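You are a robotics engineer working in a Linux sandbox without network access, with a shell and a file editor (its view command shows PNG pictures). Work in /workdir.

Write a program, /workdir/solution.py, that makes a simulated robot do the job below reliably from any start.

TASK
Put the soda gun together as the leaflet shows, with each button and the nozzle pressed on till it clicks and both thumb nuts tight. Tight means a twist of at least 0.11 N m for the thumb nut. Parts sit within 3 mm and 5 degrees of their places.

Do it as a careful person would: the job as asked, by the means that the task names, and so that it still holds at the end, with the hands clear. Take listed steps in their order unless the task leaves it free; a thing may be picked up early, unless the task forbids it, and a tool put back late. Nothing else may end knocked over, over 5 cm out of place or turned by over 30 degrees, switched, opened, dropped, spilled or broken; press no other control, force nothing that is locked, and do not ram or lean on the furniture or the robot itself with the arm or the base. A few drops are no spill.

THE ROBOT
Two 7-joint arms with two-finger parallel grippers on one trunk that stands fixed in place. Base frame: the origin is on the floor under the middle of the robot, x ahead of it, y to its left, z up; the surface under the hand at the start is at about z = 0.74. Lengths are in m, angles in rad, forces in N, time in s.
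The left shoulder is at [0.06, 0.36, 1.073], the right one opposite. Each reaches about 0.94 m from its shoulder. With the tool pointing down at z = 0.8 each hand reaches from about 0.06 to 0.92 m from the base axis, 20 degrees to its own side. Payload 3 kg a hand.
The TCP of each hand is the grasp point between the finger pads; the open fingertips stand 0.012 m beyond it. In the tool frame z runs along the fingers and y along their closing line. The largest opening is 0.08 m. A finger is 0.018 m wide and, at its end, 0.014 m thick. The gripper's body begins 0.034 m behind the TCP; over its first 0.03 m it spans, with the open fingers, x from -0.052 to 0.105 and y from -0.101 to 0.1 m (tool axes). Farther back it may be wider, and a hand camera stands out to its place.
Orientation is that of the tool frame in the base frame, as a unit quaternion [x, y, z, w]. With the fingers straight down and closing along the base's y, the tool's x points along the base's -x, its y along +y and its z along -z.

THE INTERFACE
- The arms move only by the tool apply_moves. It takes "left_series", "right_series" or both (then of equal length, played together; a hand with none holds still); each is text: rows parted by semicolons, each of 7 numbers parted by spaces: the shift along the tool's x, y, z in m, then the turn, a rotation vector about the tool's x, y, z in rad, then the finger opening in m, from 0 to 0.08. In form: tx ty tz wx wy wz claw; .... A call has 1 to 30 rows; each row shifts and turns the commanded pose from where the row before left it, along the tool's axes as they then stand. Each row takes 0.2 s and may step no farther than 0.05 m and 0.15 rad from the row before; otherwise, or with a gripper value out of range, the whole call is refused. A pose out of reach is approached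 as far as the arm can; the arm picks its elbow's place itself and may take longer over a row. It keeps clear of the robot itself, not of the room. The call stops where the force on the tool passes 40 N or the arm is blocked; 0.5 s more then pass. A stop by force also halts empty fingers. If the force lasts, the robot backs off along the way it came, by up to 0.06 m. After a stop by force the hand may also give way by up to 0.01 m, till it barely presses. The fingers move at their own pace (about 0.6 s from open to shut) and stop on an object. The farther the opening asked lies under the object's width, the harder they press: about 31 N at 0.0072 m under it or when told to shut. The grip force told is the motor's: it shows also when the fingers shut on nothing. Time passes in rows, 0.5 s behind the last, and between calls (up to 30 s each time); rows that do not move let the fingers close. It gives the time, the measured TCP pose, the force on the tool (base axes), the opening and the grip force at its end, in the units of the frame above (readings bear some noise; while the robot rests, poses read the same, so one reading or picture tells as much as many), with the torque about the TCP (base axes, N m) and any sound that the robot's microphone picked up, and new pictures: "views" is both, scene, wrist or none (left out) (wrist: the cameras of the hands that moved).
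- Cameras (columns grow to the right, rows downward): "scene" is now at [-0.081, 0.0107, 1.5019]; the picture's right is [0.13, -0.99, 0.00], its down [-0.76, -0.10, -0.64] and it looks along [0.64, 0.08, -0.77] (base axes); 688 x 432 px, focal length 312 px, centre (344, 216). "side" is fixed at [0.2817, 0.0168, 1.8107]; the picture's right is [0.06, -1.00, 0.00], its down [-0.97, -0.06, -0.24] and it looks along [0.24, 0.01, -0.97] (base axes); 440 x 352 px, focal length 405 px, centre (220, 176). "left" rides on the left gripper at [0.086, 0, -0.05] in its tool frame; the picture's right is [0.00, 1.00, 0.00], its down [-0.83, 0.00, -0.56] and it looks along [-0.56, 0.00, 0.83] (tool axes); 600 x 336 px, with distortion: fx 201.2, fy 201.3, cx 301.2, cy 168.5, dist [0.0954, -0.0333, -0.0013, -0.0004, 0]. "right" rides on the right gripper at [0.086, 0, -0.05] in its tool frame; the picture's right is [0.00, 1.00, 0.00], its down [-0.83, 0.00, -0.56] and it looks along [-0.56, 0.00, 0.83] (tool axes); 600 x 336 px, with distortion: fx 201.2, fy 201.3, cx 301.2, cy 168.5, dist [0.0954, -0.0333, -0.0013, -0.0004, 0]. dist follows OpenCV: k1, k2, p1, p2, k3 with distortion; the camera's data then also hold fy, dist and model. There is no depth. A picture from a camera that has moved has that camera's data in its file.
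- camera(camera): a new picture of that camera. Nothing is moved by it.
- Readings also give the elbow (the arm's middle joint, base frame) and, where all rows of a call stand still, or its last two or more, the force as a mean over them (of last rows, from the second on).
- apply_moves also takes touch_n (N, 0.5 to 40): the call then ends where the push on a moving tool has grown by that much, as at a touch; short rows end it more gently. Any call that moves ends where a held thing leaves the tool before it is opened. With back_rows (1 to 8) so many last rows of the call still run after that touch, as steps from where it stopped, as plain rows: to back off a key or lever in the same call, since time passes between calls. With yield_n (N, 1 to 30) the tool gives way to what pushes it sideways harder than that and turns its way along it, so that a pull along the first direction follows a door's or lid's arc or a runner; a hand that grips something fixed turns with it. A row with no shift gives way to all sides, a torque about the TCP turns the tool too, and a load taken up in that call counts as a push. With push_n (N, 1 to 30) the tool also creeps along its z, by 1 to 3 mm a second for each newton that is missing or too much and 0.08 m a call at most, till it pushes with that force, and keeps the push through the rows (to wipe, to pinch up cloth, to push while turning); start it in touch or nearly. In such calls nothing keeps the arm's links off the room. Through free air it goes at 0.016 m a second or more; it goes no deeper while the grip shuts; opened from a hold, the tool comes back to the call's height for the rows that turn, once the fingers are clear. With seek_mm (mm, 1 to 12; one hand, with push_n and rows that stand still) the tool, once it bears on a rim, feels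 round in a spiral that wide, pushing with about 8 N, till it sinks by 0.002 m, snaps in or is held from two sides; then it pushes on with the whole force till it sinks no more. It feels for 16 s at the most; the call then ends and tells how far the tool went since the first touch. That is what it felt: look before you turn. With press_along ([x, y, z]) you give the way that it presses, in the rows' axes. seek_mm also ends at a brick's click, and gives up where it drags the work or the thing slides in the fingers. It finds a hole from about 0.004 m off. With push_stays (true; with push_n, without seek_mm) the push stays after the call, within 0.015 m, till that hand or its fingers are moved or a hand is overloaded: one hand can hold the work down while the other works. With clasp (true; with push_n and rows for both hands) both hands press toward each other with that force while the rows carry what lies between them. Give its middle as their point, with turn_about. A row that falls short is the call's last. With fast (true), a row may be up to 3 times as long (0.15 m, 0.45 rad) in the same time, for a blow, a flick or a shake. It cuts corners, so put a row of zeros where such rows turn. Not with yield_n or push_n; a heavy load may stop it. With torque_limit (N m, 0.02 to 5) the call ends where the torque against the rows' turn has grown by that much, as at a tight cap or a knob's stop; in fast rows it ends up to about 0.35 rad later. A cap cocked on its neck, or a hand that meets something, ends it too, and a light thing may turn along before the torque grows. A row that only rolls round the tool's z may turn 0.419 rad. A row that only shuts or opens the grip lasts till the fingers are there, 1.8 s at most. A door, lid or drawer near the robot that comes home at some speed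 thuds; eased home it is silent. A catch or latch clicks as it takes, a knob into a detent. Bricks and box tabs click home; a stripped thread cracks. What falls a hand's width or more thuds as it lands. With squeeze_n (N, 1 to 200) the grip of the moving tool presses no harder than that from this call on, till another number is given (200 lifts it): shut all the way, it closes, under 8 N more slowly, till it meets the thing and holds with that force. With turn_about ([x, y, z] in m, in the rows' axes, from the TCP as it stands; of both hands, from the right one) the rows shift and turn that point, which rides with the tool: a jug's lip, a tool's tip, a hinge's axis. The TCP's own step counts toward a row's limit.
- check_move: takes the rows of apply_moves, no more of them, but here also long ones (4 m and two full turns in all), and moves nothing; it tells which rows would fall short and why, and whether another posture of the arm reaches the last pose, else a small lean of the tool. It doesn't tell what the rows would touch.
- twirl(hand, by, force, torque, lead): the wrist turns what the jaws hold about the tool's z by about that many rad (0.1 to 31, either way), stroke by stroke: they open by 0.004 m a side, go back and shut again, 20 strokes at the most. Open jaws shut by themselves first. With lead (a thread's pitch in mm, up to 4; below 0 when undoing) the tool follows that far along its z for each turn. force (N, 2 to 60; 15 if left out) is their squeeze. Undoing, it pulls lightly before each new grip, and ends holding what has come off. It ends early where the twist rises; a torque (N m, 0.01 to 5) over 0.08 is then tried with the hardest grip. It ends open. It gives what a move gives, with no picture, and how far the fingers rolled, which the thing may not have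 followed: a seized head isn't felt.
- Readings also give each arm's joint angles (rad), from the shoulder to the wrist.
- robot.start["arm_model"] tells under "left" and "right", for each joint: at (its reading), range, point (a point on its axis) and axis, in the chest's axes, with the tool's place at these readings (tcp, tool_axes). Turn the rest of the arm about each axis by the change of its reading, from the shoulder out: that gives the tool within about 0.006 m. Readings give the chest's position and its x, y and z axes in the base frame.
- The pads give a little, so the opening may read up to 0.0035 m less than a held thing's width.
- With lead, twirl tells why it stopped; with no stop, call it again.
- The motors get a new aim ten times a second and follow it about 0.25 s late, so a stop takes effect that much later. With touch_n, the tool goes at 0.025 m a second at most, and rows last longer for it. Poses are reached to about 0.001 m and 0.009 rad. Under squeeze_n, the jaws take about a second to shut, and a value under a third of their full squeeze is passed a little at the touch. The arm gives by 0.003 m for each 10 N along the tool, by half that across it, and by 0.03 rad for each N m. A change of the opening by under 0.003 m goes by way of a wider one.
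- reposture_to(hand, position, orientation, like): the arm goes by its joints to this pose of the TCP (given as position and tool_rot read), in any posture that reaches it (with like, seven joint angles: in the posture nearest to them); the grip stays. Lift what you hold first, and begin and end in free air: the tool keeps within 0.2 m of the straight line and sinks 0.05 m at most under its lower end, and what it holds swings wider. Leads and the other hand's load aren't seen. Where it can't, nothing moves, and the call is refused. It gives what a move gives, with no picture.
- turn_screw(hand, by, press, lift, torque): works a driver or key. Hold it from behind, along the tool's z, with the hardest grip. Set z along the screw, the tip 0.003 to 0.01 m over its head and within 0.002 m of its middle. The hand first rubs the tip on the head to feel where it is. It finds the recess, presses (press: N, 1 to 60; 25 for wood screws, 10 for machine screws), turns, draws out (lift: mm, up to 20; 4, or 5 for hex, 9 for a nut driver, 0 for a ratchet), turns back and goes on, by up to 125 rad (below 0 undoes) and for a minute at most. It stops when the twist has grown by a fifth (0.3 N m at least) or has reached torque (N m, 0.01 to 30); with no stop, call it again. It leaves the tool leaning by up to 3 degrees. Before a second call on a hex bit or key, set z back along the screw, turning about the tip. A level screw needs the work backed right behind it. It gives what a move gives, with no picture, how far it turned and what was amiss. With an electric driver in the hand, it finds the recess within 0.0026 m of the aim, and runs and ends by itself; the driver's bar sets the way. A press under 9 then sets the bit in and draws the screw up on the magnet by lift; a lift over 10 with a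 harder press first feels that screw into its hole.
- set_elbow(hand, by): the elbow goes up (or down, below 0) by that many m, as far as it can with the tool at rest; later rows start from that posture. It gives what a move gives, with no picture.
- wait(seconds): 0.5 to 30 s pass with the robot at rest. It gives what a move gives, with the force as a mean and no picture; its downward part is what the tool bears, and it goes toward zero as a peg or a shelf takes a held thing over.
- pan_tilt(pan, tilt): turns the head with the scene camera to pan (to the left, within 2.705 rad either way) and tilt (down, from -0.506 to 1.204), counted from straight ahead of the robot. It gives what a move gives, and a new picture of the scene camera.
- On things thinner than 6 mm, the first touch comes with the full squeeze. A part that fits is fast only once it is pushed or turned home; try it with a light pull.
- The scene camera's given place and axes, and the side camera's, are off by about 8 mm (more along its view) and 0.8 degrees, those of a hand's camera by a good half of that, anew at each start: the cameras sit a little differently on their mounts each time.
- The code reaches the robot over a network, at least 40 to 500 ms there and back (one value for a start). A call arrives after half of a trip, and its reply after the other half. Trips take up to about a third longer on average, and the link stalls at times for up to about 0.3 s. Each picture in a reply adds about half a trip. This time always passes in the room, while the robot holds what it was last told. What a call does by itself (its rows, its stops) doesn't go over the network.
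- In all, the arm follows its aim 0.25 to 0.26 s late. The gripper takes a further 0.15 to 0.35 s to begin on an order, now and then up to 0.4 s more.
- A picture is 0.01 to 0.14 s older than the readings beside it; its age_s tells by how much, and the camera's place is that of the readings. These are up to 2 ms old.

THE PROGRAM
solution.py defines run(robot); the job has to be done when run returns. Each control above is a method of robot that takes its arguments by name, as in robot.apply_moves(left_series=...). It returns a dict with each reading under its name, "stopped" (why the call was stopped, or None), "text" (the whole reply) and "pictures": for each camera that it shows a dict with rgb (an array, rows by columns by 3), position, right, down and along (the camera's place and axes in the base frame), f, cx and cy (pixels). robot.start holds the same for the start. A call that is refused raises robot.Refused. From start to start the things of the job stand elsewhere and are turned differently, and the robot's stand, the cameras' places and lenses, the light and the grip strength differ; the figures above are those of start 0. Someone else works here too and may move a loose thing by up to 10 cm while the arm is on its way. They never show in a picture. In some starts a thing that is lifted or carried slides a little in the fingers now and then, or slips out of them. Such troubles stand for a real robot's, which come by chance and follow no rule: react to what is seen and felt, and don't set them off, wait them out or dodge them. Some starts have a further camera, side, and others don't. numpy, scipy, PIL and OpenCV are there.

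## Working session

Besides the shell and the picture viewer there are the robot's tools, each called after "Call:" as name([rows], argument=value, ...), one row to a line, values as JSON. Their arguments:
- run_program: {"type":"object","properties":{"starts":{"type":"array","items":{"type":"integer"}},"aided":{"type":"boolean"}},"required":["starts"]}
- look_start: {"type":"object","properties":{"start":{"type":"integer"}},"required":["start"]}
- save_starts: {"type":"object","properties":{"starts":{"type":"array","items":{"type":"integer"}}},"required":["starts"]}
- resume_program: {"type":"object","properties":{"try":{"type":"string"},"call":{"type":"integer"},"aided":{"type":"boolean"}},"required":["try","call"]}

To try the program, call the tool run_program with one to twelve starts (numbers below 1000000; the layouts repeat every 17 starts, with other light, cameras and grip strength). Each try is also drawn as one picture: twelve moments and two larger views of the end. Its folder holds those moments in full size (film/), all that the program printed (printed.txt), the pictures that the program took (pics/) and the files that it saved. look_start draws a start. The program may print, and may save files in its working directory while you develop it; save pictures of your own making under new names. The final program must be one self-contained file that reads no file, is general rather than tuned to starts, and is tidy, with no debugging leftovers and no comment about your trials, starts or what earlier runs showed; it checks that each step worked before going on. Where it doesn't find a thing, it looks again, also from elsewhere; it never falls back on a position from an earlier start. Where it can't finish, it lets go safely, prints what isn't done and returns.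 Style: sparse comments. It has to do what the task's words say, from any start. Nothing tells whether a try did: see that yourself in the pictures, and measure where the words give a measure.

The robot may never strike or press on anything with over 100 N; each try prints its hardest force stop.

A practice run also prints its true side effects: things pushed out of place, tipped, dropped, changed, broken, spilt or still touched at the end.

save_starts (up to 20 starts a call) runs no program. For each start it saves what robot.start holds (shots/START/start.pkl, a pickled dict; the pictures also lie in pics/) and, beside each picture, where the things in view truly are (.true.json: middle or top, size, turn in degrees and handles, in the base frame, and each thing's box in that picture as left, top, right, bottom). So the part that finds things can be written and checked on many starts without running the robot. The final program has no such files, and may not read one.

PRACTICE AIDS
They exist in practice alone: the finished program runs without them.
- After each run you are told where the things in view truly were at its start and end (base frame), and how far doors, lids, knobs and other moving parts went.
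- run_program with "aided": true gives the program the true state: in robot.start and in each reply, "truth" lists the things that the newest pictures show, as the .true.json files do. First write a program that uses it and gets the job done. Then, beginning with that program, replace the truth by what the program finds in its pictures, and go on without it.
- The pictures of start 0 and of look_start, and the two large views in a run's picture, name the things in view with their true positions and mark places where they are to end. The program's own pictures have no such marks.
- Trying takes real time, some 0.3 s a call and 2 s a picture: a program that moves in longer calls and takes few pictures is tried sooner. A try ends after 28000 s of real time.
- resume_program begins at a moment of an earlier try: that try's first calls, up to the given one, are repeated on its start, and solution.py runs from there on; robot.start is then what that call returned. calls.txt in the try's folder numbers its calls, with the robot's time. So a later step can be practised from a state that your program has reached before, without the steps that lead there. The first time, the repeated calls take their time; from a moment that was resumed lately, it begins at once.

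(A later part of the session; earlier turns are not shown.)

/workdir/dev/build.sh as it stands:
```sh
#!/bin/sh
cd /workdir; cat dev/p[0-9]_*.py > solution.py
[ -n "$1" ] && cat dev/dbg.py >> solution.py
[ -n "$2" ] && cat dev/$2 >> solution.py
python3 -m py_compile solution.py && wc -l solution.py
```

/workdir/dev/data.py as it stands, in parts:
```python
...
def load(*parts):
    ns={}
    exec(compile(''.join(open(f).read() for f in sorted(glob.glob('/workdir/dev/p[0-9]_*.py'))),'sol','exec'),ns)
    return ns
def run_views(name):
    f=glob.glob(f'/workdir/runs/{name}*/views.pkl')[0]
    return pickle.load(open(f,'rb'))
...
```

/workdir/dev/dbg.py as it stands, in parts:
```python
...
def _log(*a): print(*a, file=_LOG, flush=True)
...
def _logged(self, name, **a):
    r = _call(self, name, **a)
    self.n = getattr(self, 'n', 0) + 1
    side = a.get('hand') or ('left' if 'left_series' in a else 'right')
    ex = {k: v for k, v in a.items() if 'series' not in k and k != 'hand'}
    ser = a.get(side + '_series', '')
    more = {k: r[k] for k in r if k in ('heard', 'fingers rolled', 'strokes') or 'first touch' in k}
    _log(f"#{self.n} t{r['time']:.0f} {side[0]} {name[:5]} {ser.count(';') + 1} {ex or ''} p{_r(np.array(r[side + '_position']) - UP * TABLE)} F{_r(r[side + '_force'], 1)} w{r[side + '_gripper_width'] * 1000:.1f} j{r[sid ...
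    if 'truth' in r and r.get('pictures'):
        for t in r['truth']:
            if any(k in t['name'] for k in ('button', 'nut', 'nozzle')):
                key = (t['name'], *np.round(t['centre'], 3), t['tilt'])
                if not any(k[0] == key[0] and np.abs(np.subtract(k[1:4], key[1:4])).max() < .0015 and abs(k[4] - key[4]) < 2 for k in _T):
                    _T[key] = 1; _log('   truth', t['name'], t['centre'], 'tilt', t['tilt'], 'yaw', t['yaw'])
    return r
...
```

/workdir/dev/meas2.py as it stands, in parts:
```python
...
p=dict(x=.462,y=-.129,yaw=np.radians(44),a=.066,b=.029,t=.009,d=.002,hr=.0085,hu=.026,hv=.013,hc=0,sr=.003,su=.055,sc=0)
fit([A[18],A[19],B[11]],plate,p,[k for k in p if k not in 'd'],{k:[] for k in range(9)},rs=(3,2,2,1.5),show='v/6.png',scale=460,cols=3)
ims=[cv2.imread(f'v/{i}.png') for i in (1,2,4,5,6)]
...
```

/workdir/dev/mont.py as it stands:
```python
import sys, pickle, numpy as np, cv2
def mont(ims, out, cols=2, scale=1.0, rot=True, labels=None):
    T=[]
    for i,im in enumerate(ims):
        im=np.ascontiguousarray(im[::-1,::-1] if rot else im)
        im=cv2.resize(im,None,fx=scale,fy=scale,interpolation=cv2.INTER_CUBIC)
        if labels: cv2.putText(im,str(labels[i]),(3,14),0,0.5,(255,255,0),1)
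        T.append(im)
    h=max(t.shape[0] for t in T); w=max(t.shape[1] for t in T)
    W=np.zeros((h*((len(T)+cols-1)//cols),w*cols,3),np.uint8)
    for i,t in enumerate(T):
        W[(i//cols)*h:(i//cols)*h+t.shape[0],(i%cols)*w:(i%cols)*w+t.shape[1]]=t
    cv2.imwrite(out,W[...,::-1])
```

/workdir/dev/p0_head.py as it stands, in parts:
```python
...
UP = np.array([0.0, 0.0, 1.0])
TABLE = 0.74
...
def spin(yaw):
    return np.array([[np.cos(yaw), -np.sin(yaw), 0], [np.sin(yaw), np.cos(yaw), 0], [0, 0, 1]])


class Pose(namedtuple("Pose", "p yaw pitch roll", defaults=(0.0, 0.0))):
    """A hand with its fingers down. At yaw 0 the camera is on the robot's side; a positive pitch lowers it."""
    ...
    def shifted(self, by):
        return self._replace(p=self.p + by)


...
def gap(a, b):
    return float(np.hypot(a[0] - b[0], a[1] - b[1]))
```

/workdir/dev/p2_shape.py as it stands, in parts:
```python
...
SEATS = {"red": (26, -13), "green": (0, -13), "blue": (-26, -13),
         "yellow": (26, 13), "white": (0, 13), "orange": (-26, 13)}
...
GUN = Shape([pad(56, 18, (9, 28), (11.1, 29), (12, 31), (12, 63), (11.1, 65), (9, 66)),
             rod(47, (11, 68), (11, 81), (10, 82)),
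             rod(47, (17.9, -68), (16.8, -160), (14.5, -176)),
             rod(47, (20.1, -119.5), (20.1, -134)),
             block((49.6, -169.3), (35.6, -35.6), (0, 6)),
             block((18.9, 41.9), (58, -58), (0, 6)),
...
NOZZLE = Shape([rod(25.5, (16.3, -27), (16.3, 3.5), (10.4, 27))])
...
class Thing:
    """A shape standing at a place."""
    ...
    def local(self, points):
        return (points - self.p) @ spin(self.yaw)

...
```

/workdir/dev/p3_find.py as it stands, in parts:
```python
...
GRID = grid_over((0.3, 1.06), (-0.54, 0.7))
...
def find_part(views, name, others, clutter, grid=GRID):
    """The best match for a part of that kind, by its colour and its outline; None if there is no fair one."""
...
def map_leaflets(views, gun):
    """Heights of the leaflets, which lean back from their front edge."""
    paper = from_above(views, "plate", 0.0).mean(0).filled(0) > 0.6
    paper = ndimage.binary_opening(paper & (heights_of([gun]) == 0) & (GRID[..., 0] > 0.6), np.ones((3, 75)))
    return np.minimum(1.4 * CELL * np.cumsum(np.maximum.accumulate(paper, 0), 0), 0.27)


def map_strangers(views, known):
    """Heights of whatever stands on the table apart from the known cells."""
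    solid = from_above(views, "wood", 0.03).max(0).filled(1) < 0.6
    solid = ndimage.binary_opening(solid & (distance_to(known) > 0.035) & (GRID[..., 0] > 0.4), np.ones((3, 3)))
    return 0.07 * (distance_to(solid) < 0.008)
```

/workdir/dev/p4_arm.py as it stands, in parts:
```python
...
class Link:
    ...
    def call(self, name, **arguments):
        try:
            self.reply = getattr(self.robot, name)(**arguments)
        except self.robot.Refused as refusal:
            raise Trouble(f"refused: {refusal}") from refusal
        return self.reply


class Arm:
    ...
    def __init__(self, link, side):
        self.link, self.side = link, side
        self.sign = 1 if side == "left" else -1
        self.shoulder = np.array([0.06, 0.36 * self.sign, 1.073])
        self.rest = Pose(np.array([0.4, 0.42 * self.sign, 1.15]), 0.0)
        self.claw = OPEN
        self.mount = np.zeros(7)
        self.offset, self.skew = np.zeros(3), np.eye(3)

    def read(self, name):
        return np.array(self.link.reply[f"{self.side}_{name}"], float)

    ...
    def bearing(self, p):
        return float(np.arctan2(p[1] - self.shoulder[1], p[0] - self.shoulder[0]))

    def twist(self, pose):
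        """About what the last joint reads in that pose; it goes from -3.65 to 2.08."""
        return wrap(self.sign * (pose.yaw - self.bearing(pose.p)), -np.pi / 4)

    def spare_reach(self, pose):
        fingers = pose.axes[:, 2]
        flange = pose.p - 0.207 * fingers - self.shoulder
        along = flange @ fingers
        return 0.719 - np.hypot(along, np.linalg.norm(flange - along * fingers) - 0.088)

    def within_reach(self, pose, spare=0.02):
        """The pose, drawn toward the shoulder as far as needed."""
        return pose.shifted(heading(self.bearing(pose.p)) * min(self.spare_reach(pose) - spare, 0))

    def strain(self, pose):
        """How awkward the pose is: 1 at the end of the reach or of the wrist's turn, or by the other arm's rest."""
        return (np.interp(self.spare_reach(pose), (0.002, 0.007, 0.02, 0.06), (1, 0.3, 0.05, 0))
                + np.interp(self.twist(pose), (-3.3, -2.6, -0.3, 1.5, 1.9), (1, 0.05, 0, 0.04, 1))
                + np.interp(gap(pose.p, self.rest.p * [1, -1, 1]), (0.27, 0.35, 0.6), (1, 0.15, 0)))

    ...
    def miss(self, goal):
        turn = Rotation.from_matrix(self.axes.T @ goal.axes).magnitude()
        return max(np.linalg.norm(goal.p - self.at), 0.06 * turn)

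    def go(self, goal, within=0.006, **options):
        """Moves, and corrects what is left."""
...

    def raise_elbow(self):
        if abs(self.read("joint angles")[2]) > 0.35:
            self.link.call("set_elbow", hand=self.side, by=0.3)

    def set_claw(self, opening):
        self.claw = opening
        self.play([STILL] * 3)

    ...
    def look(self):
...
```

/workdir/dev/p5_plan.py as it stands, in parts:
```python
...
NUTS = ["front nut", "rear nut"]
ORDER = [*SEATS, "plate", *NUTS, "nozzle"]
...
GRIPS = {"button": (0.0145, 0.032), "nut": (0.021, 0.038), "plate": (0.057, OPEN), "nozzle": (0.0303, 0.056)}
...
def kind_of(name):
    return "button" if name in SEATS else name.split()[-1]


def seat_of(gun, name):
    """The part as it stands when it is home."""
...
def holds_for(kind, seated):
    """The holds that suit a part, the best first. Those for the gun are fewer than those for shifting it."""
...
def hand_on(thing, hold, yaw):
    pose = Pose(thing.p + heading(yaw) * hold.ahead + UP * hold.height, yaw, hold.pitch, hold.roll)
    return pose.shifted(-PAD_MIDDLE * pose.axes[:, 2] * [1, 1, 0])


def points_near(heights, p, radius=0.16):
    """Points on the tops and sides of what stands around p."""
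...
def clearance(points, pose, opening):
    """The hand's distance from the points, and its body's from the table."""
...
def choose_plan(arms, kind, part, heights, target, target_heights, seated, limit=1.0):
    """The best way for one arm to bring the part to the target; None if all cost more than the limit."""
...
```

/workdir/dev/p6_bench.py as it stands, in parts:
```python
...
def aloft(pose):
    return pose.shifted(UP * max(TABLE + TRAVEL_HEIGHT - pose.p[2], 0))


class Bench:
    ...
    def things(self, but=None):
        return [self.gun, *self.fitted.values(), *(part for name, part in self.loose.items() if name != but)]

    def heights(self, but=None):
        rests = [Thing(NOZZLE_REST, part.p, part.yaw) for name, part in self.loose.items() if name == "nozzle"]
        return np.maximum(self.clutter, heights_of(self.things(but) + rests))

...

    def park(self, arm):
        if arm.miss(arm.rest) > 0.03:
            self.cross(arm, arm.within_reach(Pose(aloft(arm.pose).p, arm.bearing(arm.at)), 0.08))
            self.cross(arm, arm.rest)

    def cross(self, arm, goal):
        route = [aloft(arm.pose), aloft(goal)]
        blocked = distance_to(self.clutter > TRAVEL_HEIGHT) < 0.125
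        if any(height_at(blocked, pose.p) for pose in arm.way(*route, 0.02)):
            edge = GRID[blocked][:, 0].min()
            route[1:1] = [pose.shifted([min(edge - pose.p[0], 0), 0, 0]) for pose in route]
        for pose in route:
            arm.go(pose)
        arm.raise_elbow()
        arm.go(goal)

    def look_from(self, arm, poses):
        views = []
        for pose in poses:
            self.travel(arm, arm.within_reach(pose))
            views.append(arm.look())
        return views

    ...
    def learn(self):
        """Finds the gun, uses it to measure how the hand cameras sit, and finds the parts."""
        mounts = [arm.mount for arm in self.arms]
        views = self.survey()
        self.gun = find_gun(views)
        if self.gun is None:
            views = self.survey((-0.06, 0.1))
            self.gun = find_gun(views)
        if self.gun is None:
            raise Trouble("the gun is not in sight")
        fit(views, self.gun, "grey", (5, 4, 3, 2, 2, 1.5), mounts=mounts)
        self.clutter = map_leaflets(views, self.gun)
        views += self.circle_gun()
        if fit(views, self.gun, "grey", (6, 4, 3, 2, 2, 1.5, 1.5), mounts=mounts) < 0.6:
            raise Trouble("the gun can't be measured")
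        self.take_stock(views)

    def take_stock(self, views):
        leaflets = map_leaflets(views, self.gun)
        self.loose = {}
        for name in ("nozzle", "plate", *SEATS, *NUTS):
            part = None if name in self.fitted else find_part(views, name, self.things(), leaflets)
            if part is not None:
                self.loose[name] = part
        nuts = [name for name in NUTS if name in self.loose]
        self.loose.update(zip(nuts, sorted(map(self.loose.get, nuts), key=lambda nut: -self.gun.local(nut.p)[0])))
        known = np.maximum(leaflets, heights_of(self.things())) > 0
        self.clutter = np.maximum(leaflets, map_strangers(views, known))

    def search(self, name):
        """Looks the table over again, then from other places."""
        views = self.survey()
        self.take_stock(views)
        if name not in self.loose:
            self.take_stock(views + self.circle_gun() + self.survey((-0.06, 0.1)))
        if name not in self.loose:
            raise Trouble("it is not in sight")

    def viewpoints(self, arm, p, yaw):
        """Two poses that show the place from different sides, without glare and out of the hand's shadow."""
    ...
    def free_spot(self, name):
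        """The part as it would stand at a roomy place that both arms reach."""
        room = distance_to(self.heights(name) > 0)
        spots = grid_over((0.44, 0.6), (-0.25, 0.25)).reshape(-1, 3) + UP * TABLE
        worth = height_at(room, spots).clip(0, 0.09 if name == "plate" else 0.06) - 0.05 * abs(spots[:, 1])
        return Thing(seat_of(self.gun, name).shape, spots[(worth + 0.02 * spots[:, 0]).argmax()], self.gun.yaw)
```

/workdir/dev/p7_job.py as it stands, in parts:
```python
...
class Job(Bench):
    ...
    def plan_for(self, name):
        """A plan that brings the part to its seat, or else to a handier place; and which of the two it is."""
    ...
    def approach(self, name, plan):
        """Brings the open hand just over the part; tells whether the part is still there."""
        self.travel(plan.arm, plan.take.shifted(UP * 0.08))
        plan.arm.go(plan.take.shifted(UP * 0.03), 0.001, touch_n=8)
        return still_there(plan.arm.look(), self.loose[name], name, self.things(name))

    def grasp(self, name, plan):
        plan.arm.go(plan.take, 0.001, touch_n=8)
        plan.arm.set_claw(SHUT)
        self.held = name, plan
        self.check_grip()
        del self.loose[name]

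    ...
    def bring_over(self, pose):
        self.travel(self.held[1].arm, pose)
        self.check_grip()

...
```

View /workdir/v/a.png

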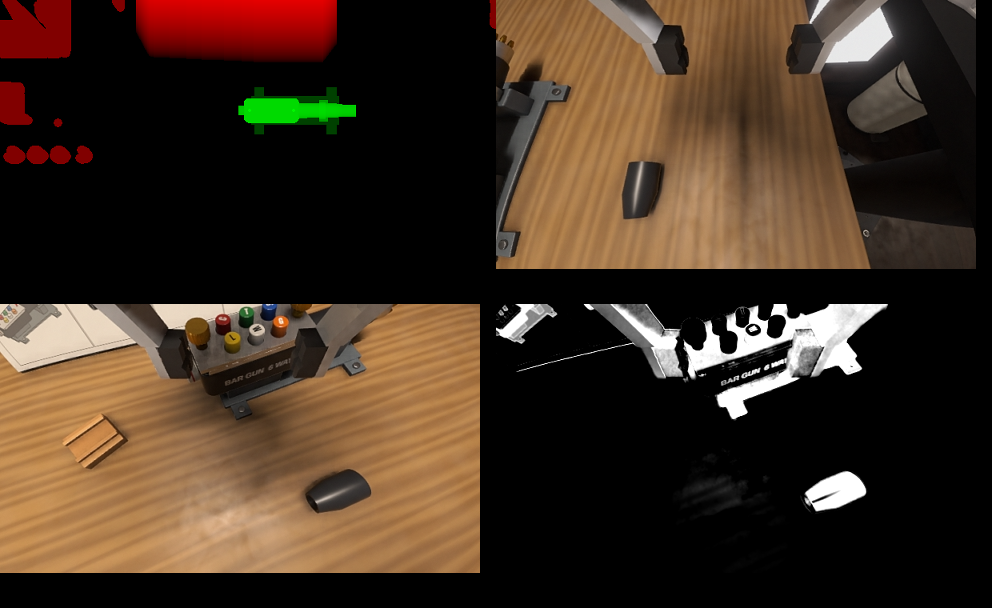

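```bash
cd /workdir; cat > dev/t15.py <<'EOF'
from data import *
S=load(); globals().update(S)
D=run_views('015_start20'); gun=Thing(GUN,*D['gun'])
class R: start=None
j=Job(R); j.gun=gun; j.clutter=D['clutter'].astype(np.float32)
j.fitted={n:seat_of(gun,n) for n in ORDER[:-1]}
j.loose={'nozzle':Thing(NOZZLE,[.5992,0,.74],np.pi/2)}
print(j.plan_for('nozzle'))
seat=seat_of(gun,'nozzle'); L=j.arms[1]
for h in holds_for('nozzle',True):
    p=hand_on(seat,h,seat.yaw+np.pi); pts=points_near(j.clutter,seat.p)
    print(p,L.spare_reach(p),L.twist(p),L.strain(p),clearance(pts,p,.056))
print(GRID[j.clutter>0][:,0].min(), j.clutter[:,330][GRID[:,0,0]>.85][:40])
EOF
python3 dev/t15.py
```

```text
(Plan(cost=np.float64(0.40527990508335615), arm=<Arm object at 0x7faa45733610>, hold=Hold(ahead=0.003, height=0.0325, pitch=0.36, roll=0, cost=0), take=Pose(p=array([ 0.5992, -0.0012,  0.7725]), yaw=4.71238898038469, pitch=0.36, roll=0), put=Pose(p=array([0.7828, 0.1141, 0.794 ]), yaw=np.float64(4.712438603217709), pitch=0.36, roll=0)), True)
Pose(p=array([0.7828, 0.1144, 0.794 ]), yaw=np.float64(4.712438603217709), pitch=0.42, roll=0) 0.05906773636376905 -1.2431831929968693 0.021669312001742363 0.05
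Pose(p=array([0.7828, 0.1141, 0.794 ]), yaw=np.float64(4.712438603217709), pitch=0.36, roll=0) 0.05718930208500295 -1.242839120835911 0.024009875020613948 0.05
0.6500000000000004 [0.     0.     0.     0.     0.     0.     0.     0.     0.     0.     0.     0.     0.     0.     0.     0.     0.     0.     0.     0.     0.     0.     0.     0.     0.     0.     0.     0.
 0.     0.0028 0.0056 0.0084 0.0112 0.014  0.0168 0.0196 0.0224 0.0252 0.028  0.0308]
```

```bash
cd /workdir
python3 - <<'EOF'
s=open('dev/p4_arm.py').read()
a=s.index('    def raise_elbow'); b=s.index('    def set_claw')
s=s[:a]+'''    def straighten(self, goal=None):
        """Goes by the joints to the goal, or stays, with the elbow over the line from shoulder to wrist."""
        pose, like = goal or self.pose, self.read("joint angles")
        like[[0, 2, 4, 6]] = -self.sign * self.bearing(pose.p), 0, 0, self.twist(pose)
        turn = Rotation.from_matrix(self.skew.T @ pose.axes).as_quat()
        try:
            self.link.call("reposture_to", hand=self.side, position=(pose.p - self.offset).tolist(),
                           orientation=turn.tolist(), like=like.tolist())
        except Trouble:
            self.link.call("set_elbow", hand=self.side, by=0.3)

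'''+s[b:]
s=s.replace("Pose(np.array([0.4, 0.42 * self.sign, 1.15]), 0.0)","Pose(np.array([0.4, 0.39 * self.sign, 1.15]), 0.0)")
open('dev/p4_arm.py','w').write(s)
s=open('dev/p6_bench.py').read()
a=s.index('    def park('); b=s.index('    def cross(')
s=s[:a]+'''    def park(self, arm):
        if arm.miss(arm.rest) > 0.03:
            self.cross(arm, arm.within_reach(aloft(arm.pose).shifted(UP * 0.03), 0.1))
            arm.straighten(arm.rest)
            arm.go(arm.rest)

'''+s[b:]
s=s.replace('''        arm.raise_elbow()
''','''        if abs(arm.read("joint angles")[2]) > 0.4:
            arm.straighten()
''')
a=s.index('    def take_stock'); b=s.index('    def search')
s=s[:a]+'''    def take_stock(self, views):
        self.loose = {}
        for name in ("nozzle", "plate", *SEATS, *NUTS):
            part = None if name in self.fitted else find_part(views, name, self.things(), self.clutter)
            if part is not None:
                self.loose[name] = part
        nuts = [name for name in NUTS if name in self.loose]
        self.loose.update(zip(nuts, sorted(map(self.loose.get, nuts), key=lambda nut: -self.gun.local(nut.p)[0])))

'''+s[b:]
s=s.replace('''        self.take_stock(views)

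    def take_stock''','''        self.clutter = map_leaflets(views, self.gun)
        self.take_stock(views)
        self.clutter = np.maximum(self.clutter, map_strangers(views, self.heights() > 0))

    def take_stock''')
open('dev/p6_bench.py','w').write(s)
s=open('dev/dbg.py').read()
s=s.replace("j{r[side + '_joint angles'][2]:.1f} ","j{r[side + '_joint angles'][2]:.1f} e{r[side + '_elbow'][1]:.2f} ")
s=s.replace("if k not in", "if k not in").replace("and k != 'hand'}","and k not in ('hand', 'position', 'orientation', 'like', 'press_along')}")
open('dev/dbg.py','w').write(s)
EOF
cat > dev/e10.py <<'EOF'

def _assemble(self):
    self.learn()
    rng = np.random.default_rng(int(self.gun.p[0] * 1e6) % 1000)
    spots = [(x, y) for x in (0.47, 0.56) for y in (-0.2, -0.1, 0.0, 0.1, 0.2)]
    done = []
    for name in [*SEATS, *NUTS, 'nozzle']:
        try:
            spot = self.free_spot(name)
            plan = choose_plan(self.arms, kind_of(name), self.loose[name], self.heights(name), spot, self.heights(name), False, 0.6)
            if not plan: continue
            arm = plan.arm; arm.claw = GRIPS[kind_of(name)][1]
            self.approach(name, plan); self.grasp(name, plan)
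            yaw = arm.bearing(spot.p) - arm.sign * rng.uniform(0.8, 2.0)
            self.bring_over(Pose(spot.p + UP * 0.14, yaw, 0.0))
            arm.go(Pose(spot.p + UP * rng.uniform(0.075, 0.11), yaw, -rng.uniform(1.1, 1.45)))
            arm.set_claw(0.05); self.held = None
            arm.go(Pose(spot.p + UP * 0.14, yaw, -0.3))
            arm.look()
            t = [t for t in arm.link.reply['truth'] if t['name'] in (name + ' button', 'thumb nut' if 'nut' in name else name)]
            if not t: continue
            t = min(t, key=lambda t: gap(t['centre'], spot.p))
            p = np.array([*t['centre'][:2], TABLE])
            print(name, t['tilt'], round(gap(p, spot.p), 3), end='; ')
            if not (0.36 < p[0] < 0.8 and abs(p[1]) < 0.35 and t['centre'][2] < 0.79): continue
            arm.claw = GRIPS[kind_of(name)][1]
            arm = self.arms[int(p[1] > 0)]
            _log('>> sight', name)
            self.look_from(arm, self.viewpoints(arm, p, arm.bearing(p)))
            for turn, side in ((-1.6, 0.11), (-1.6, -0.11)):
                way = arm.bearing(p) + arm.sign * turn
                self.look_from(arm, [Pose(p + spin(way) @ (0.04, side, 0.115), way, 0.0)])
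            _log('<< sight True')
            self.loose[name] = Thing(seat_of(self.gun, name).shape, p)
        except Trouble as e:
            print(name, e); self.held = None; self.loose.pop(name, None)
Job.assemble = _assemble
EOF
dev/build.sh dbg e10.py
```

```text
1131 solution.py
```

Call:
run_program(starts=[17,20,22,27,29,31], aided=true)

```text
start 17: the program crashed; ended at 393 s after 187 calls; force stops 0; side effects: none; picture: runs/016_start17/film.png
truly, at the start (base frame, m): button plate middle [0.462, -0.129, 0.744], turned 44.0 degrees; red button middle [0.605, 0.223, 0.748], turned -165.0 degrees; green button middle [0.584, 0.318, 0.748], turned -169.0 degrees; blue button middle [0.399, 0.192, 0.748], turned -44.0 degrees; yellow button middle [0.61, 0.161, 0.748], turned 143.0 degrees; white button middle [0.568, -0.019, 0.748], turned -17.0 degrees; orange button middle [0.761, 0.128, 0.748], turned 58.0 degrees; thumb nut middle [0.504, 0.139, 0.75], turned 176.0 degrees; thumb nut middle [0.598, -0.077, 0.75], turned 75.0 degrees; nozzle middle [0.682, 0.234, 0.765], turned -167.0 degrees; nozzle rest middle [0.686, 0.226, 0.747], turned -69.0 degrees; yellow dasher middle [0.573, 0.493, 0.776], turned 90.0 degrees; dust cap middle [0.658, 0.505, 0.75], turned 90.0 degrees; red dasher middle [0.573, 0.551, 0.776], turned 90.0 degrees; leaflet middle [0.932, -0.13, 0.873], turned -86.0 degrees; dust cap middle [0.718, 0.505, 0.75], turned 90.0 degrees
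truly, at the end (base frame, m): button plate middle [0.462, -0.129, 0.744], turned 44.0 degrees; red button middle [0.393, -0.139, 0.748], turned 154.0 degrees; green button middle [0.584, 0.318, 0.748], turned -169.0 degrees; blue button middle [0.399, 0.192, 0.748], turned -44.0 degrees; yellow button middle [0.61, 0.161, 0.748], turned 143.0 degrees; white button middle [0.539, 0.06, 0.748], turned -111.0 degrees; orange button middle [0.546, -0.108, 0.748], turned -61.0 degrees; thumb nut middle [0.534, -0.013, 0.751], turned -38.0 degrees; thumb nut middle [0.468, -0.006, 0.751], turned -153.0 degrees; nozzle middle [0.682, 0.234, 0.765], turned -167.0 degrees; nozzle rest middle [0.686, 0.226, 0.747], turned -69.0 degrees; yellow dasher middle [0.573, 0.493, 0.776], turned 90.0 degrees; dust cap middle [0.658, 0.505, 0.75], turned 90.0 degrees; red dasher middle [0.573, 0.551, 0.776], turned 90.0 degrees
red 97 0.175; red the right arm was stopped: stopped in row 21 (right hand): the arm was blocked (forearm on something outside); the commanded pose is now the measured one
green the right arm was stopped: stopped in row 2 (right hand): the arm was blocked (forearm on something outside); the commanded pose is now the measured one
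blue the right arm was stopped: stopped in row 2 (right hand): the arm was blocked (forearm on something outside); the commanded pose is now the measured one
yellow the right arm was stopped: stopped in row 2 (right hand): the arm was blocked (forearm on something outside); the commanded pose is now the measured one
white 95 0.07; orange 95 0.112; front nut 90 0.044; rear nut 90 0.007; gun [682.2, 20.0] 89.99 cpu 30
Traceback (most recent call last):
  File "solution.py", line 1090, in run
    _run(robot)
    ~~~~^^^^^^^
  File "solution.py", line 1016, in run
    job.assemble()
    ~~~~~~~~~~~~^^
  File "solution.py", line 1104, in _assemble
    plan = choose_plan(self.arms, kind_of(name), self.loose[name], self.heights(name), spot, self.heights(name), False, 0.6)
                                                 ~~~~~~~~~~^^^^^^
KeyError: 'nozzle'

start 20: the program crashed; ended at 525 s after 231 calls; force stops 0; side effects: gun cola on the floor; picture: runs/016_start20/film.png
truly, at the start (base frame, m): button plate middle [0.577, -0.021, 0.744], turned -23.0 degrees; red button middle [0.848, 0.22, 0.748], turned 34.0 degrees; green button middle [0.576, 0.141, 0.748], turned -97.0 degrees; blue button middle [0.692, 0.071, 0.748], turned 176.0 degrees; yellow button middle [0.669, 0.286, 0.748], turned -98.0 degrees; white button middle [0.853, 0.344, 0.748], turned -116.0 degrees; orange button middle [0.733, 0.154, 0.748], turned -53.0 degrees; thumb nut middle [0.683, 0.154, 0.75], turned -160.0 degrees; thumb nut middle [0.614, -0.304, 0.75], turned 64.0 degrees; nozzle middle [0.761, 0.242, 0.765], turned -164.0 degrees; nozzle rest middle [0.765, 0.234, 0.747], turned -67.0 degrees; yellow dasher middle [0.673, 0.493, 0.776], turned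 90.0 degrees
truly, at the end (base frame, m): button plate middle [0.577, -0.021, 0.744], turned -23.0 degrees; red button middle [0.668, -0.424, 0.008], turned -91.0 degrees; green button middle [0.522, 0.076, 0.748], turned -166.0 degrees; blue button middle [0.725, 0.005, 0.748], turned 7.0 degrees; yellow button middle [0.389, -0.039, 0.748], turned 22.0 degrees; white button middle [0.508, -0.194, 0.748], turned 39.0 degrees; orange button middle [0.424, -0.125, 0.748], turned -89.0 degrees; thumb nut middle [0.505, 0.057, 0.75], turned -150.0 degrees; thumb nut middle [0.454, -0.01, 0.75], turned 178.0 degrees; nozzle middle [0.761, 0.242, 0.765], turned -164.0 degrees; nozzle rest middle [0.765, 0.234, 0.747], turned -67.0 degrees; yellow dasher middle [0.673, 0.493, 0.776], turned 90.0 degrees
red 95 0.477; green the left arm was stopped: stopped in row 16 (left hand): the held thing left the tool; the commanded pose is now the measured one
blue the left arm was stopped: stopped in row 1 (left hand): the held thing left the tool; the commanded pose is now the measured one
yellow 180 0.072; white 180 0.202; orange 0 0.128; front nut 180 0.079; rear nut 64 0.011; gun [782.8, 20.6] 90.07 cpu 30
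Traceback (most recent call last):
  File "solution.py", line 1090, in run
    _run(robot)
    ~~~~^^^^^^^
  File "solution.py", line 1016, in run
    job.assemble()
    ~~~~~~~~~~~~^^
  File "solution.py", line 1104, in _assemble
    plan = choose_plan(self.arms, kind_of(name), self.loose[name], self.heights(name), spot, self.heights(name), False, 0.6)
                                                 ~~~~~~~~~~^^^^^^
KeyError: 'nozzle'

start 22: the program crashed; ended at 561 s after 284 calls; force stops 0; side effects: none; picture: runs/016_start22/film.png
truly, at the start (base frame, m): button plate middle [0.44, -0.093, 0.744], turned 71.0 degrees; red button middle [0.566, 0.122, 0.748], turned -32.0 degrees; green button middle [0.509, 0.256, 0.748], turned -45.0 degrees; blue button middle [0.615, 0.167, 0.748], turned 178.0 degrees; yellow button middle [0.635, 0.272, 0.748], turned -157.0 degrees; white button middle [0.752, 0.137, 0.748], turned 8.0 degrees; orange button middle [0.598, -0.019, 0.748], turned -114.0 degrees; thumb nut middle [0.815, 0.185, 0.75], turned 139.0 degrees; thumb nut middle [0.724, -0.21, 0.75], turned 109.0 degrees; nozzle middle [0.768, 0.3, 0.765], turned 168.0 degrees; nozzle rest middle [0.767, 0.291, 0.747], turned -94.0 degrees; yellow dasher middle [0.573, 0.493, 0.776], turned 90.0 degrees; dust cap middle [0.658, 0.505, 0.75], turned 90.0 degrees; red dasher middle [0.573, 0.551, 0.776], turned 90.0 degrees; dust cap middle [0.718, 0.505, 0.75], turned 90.0 degrees
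truly, at the end (base frame, m): button plate middle [0.44, -0.093, 0.744], turned 71.0 degrees; red button middle [0.51, -0.104, 0.748], turned -81.0 degrees; green button middle [0.487, -0.093, 0.748], turned -148.0 degrees; blue button middle [0.49, -0.066, 0.748], turned -116.0 degrees; yellow button middle [0.561, -0.341, 0.748], turned 48.0 degrees; white button middle [0.472, -0.057, 0.757], turned 134.0 degrees; orange button middle [0.55, 0.254, 0.748], turned -180.0 degrees; thumb nut middle [0.573, -0.021, 0.75], turned -90.0 degrees; thumb nut middle [0.509, 0.002, 0.75], turned -141.0 degrees; nozzle middle [0.768, 0.3, 0.765], turned 168.0 degrees
red 95 0.106; green 180 0.11; blue 180 0.084; yellow 95 0.348; white 95 0.088; orange 95 0.256; front nut 180 0.022; rear nut 62 0.014; gun [682.8, 20.8] 89.93 cpu 31
Traceback (most recent call last):
  File "solution.py", line 1090, in run
    _run(robot)
    ~~~~^^^^^^^
  File "solution.py", line 1016, in run
    job.assemble()
    ~~~~~~~~~~~~^^
  File "solution.py", line 1104, in _assemble
    plan = choose_plan(self.arms, kind_of(name), self.loose[name], self.heights(name), spot, self.heights(name), False, 0.6)
                                                 ~~~~~~~~~~^^^^^^
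KeyError: 'nozzle'

start 27: the program crashed; ended at 592 s after 291 calls; force stops 0; side effects: none; picture: runs/016_start27/film.png
truly, at the start (base frame, m): button plate middle [0.398, -0.276, 0.744], turned 138.0 degrees; red button middle [0.549, 0.039, 0.748], turned 34.0 degrees; green button middle [0.457, 0.008, 0.748], turned -59.0 degrees; blue button middle [0.454, 0.1, 0.748], turned 81.0 degrees; yellow button middle [0.762, 0.125, 0.748], turned 130.0 degrees; white button middle [0.352, 0.209, 0.748], turned -21.0 degrees; orange button middle [0.592, 0.371, 0.748], turned 100.0 degrees; thumb nut middle [0.537, -0.151, 0.75], turned -38.0 degrees; thumb nut middle [0.563, 0.125, 0.75], turned 54.0 degrees; nozzle middle [0.667, 0.228, 0.765], turned 147.0 degrees; yellow dasher middle [0.523, 0.443, 0.776], turned 90.0 degrees; dust cap middle [0.608, 0.455, 0.75], turned 90.0 degrees; nozzle rest middle [0.663, 0.22, 0.747], turned -115.0 degrees; leaflet middle [0.811, -0.148, 0.873], turned -91.0 degrees; red dasher middle [0.523, 0.501, 0.776], turned 90.0 degrees; dust cap middle [0.668, 0.455, 0.75], turned 90.0 degrees
truly, at the end (base frame, m): button plate middle [0.398, -0.276, 0.744], turned 138.0 degrees; red button middle [0.4, -0.125, 0.748], turned -101.0 degrees; green button middle [0.454, -0.066, 0.748], turned -122.0 degrees; blue button middle [0.442, -0.183, 0.748], turned -116.0 degrees; yellow button middle [0.508, -0.195, 0.748], turned 72.0 degrees; white button middle [0.441, -0.049, 0.748], turned -132.0 degrees; orange button middle [0.476, 0.081, 0.748], turned 28.0 degrees; thumb nut middle [0.556, 0.056, 0.75], turned 47.0 degrees; thumb nut middle [0.518, 0.005, 0.75], turned -55.0 degrees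; nozzle middle [0.667, 0.228, 0.765], turned 147.0 degrees; nozzle rest middle [0.663, 0.22, 0.747], turned -115.0 degrees; yellow dasher middle [0.523, 0.443, 0.776], turned 90.0 degrees; leaflet middle [0.811, -0.148, 0.873], turned -91.0 degrees; red dasher middle [0.523, 0.501, 0.776], turned 90.0 degrees
red 95 0.154; green 95 0.087; blue 0 0.195; yellow 95 0.195; white 0 0.085; orange 95 0.088; front nut 62 0.009; rear nut 62 0.011; gun [632.3, -30.0] 89.98 cpu 30
Traceback (most recent call last):
  File "solution.py", line 1090, in run
    _run(robot)
    ~~~~^^^^^^^
  File "solution.py", line 1016, in run
    job.assemble()
    ~~~~~~~~~~~~^^
  File "solution.py", line 1104, in _assemble
    plan = choose_plan(self.arms, kind_of(name), self.loose[name], self.heights(name), spot, self.heights(name), False, 0.6)
                                                 ~~~~~~~~~~^^^^^^
KeyError: 'nozzle'

start 29: the program ran to its end; ended at 586 s after 268 calls; force stops 0; side effects: none; picture: runs/016_start29/film.png
truly, at the start (base frame, m): button plate middle [0.475, -0.258, 0.744], turned 167.0 degrees; red button middle [0.586, -0.115, 0.748], turned -85.0 degrees; green button middle [0.585, -0.268, 0.748], turned 24.0 degrees; blue button middle [0.597, -0.157, 0.748], turned -100.0 degrees; yellow button middle [0.526, 0.135, 0.748], turned 134.0 degrees; white button middle [0.79, 0.063, 0.748], turned -151.0 degrees; orange button middle [0.582, 0.145, 0.748], turned -137.0 degrees; thumb nut middle [0.801, -0.108, 0.75], turned -53.0 degrees; thumb nut middle [0.671, -0.365, 0.75], turned 173.0 degrees; nozzle middle [0.583, 0.034, 0.765], turned -162.0 degrees; nozzle rest middle [0.587, 0.026, 0.747], turned -64.0 degrees
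truly, at the end (base frame, m): button plate middle [0.475, -0.258, 0.744], turned 167.0 degrees; red button middle [0.542, 0.005, 0.748], turned -173.0 degrees; green button middle [0.573, -0.352, 0.748], turned 25.0 degrees; blue button middle [0.439, -0.007, 0.748], turned 10.0 degrees; yellow button middle [0.415, -0.047, 0.748], turned 130.0 degrees; white button middle [0.533, -0.06, 0.748], turned 107.0 degrees; orange button middle [0.532, -0.119, 0.748], turned -160.0 degrees; thumb nut middle [0.519, 0.012, 0.75], turned 15.0 degrees; thumb nut middle [0.454, 0.075, 0.75], turned 162.0 degrees; nozzle middle [0.522, 0.111, 0.767], turned -103.0 degrees; yellow dasher middle [0.573, 0.393, 0.776], turned 90.0 degrees; red dasher middle [0.573, 0.451, 0.776], turned 90.0 degrees; purple dasher middle [0.573, 0.509, 0.776], turned 90.0 degrees; drying block middle [0.573, 0.48, 0.75], turned -90.0 degrees
red the right arm was stopped: stopped in row 24 (right hand): the held thing left the tool; the commanded pose is now the measured one
green the fingers are 0.1 mm apart
blue 0 0.067; yellow 95 0.103; white 95 0.052; orange 95 0.132; front nut 64 0.015; rear nut 180 0.019; nozzle 0 0.021; Not done: red, green, blue, yellow, white, orange, plate, front nut, rear nut, nozzle
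gun [683.3, -79.7] 89.96 cpu 31

start 31: the program ran to its end; ended at 565 s after 285 calls; force stops 0; side effects: none; picture: runs/016_start31/film.png
truly, at the start (base frame, m): button plate middle [0.606, -0.288, 0.744], turned -63.0 degrees; red button middle [0.515, 0.113, 0.748], turned 118.0 degrees; green button middle [0.427, 0.372, 0.748], turned -78.0 degrees; blue button middle [0.545, -0.069, 0.748], turned 140.0 degrees; yellow button middle [0.598, 0.082, 0.748], turned -116.0 degrees; white button middle [0.581, -0.015, 0.748], turned -92.0 degrees; orange button middle [0.635, 0.187, 0.748], turned 169.0 degrees; thumb nut middle [0.464, 0.068, 0.75], turned -47.0 degrees; thumb nut middle [0.607, -0.071, 0.75], turned -123.0 degrees; nozzle middle [0.692, 0.289, 0.765], turned -161.0 degrees; nozzle rest middle [0.696, 0.281, 0.747], turned -63.0 degrees; yellow dasher middle [0.573, 0.493, 0.776], turned 90.0 degrees; dust cap middle [0.658, 0.505, 0.75], turned 90.0 degrees; red dasher middle [0.573, 0.551, 0.776], turned 90.0 degrees; dust cap middle [0.718, 0.505, 0.75], turned 90.0 degrees; leaflet middle [0.883, -0.007, 0.873], turned -96.0 degrees
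truly, at the end (base frame, m): button plate middle [0.606, -0.288, 0.744], turned -63.0 degrees; red button middle [0.651, -0.145, 0.754], turned 61.0 degrees; green button middle [0.508, -0.087, 0.748], turned 156.0 degrees; blue button middle [0.421, 0.03, 0.748], turned 36.0 degrees; yellow button middle [0.578, -0.134, 0.748], turned -162.0 degrees; white button middle [0.602, 0.132, 0.748], turned 167.0 degrees; orange button middle [0.456, -0.196, 0.748], turned -30.0 degrees; thumb nut middle [0.586, 0.008, 0.75], turned -71.0 degrees; thumb nut middle [0.516, -0.008, 0.75], turned 5.0 degrees; nozzle middle [0.692, 0.289, 0.765], turned -161.0 degrees; yellow dasher middle [0.573, 0.493, 0.776], turned 90.0 degrees
red 95 0.201; green 180 0.087; blue 95 0.096; yellow 95 0.149; white 180 0.134; orange 0 0.232; front nut 62 0.01; rear nut 62 0.008; Not done: red, green, blue, yellow, white, orange, plate, front nut, rear nut, nozzle
gun [683.5, 20.6] 89.96 cpu 34
```

```bash
cd /workdir && ls && ls dev runs | head -120 && wc -l dev/p*.py && cat dev/build.sh dev/brief.sh
```

```text
__pycache__
dev
pics
runs
shots
solution.py
start0
v
dev:
ba.py
base.py
brief.sh
build.sh
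data.py
dbg.py
e1.py
e10.py
e2.py
e3.py
e4.py
e5.py
e6.py
e7.py
e8.py
e9.py
geo.py
gun0.pkl
gun0b.pkl
guns.pkl
m0_6.npy
m0_9.npy
meas.py
meas2.py
mont.py
p0_head.py
p1_view.py
p2_shape.py
p3_find.py
p4_arm.py
p5_plan.py
p6_bench.py
p7_job.py
scenes.pkl
t1.py
t10.py
t11.py
t12.py
t13.py
t14.py
t15.py
t16.py
t17.py
t2.py
t3.py
t4.py
t5.py
t6.py
t7.py
t8.py
t9.py

runs:
002_start0
003_start0
004_start0
005_start0
006_start0
007_start17
008_start18
008_start19
008_start20
008_start21
008_start22
008_start23
008_start24
008_start25
009_start26
009_start27
009_start28
009_start29
009_start30
009_start31
009_start32
009_start33
010_start17
011_start17
012_start17
013_start17
013_start18
013_start20
013_start25
014_start25
015_start17
015_start18
015_start20
015_start25
016_start17
016_start20
016_start22
016_start27
016_start29
016_start31
   50 dev/p0_head.py
   96 dev/p1_view.py
  164 dev/p2_shape.py
  120 dev/p3_find.py
  162 dev/p4_arm.py
  117 dev/p5_plan.py
  140 dev/p6_bench.py
  176 dev/p7_job.py
 1025 total
#!/bin/sh
cd /workdir; cat dev/p[0-9]_*.py > solution.py
[ -n "$1" ] && cat dev/dbg.py >> solution.py
[ -n "$2" ] && cat dev/$2 >> solution.py
python3 -m py_compile solution.py && wc -l solution.py
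#!/bin/sh
# troubles and relays of runs
for d in /workdir/runs/$1*; do echo "== $d $(tail -n 1 $d/calls.txt)"; grep -n -E '^!!|direct False|sight False|approach .* False|>> search' $d/log.txt | cut -c1-${2:-170} | head -${3:-14}; done
```

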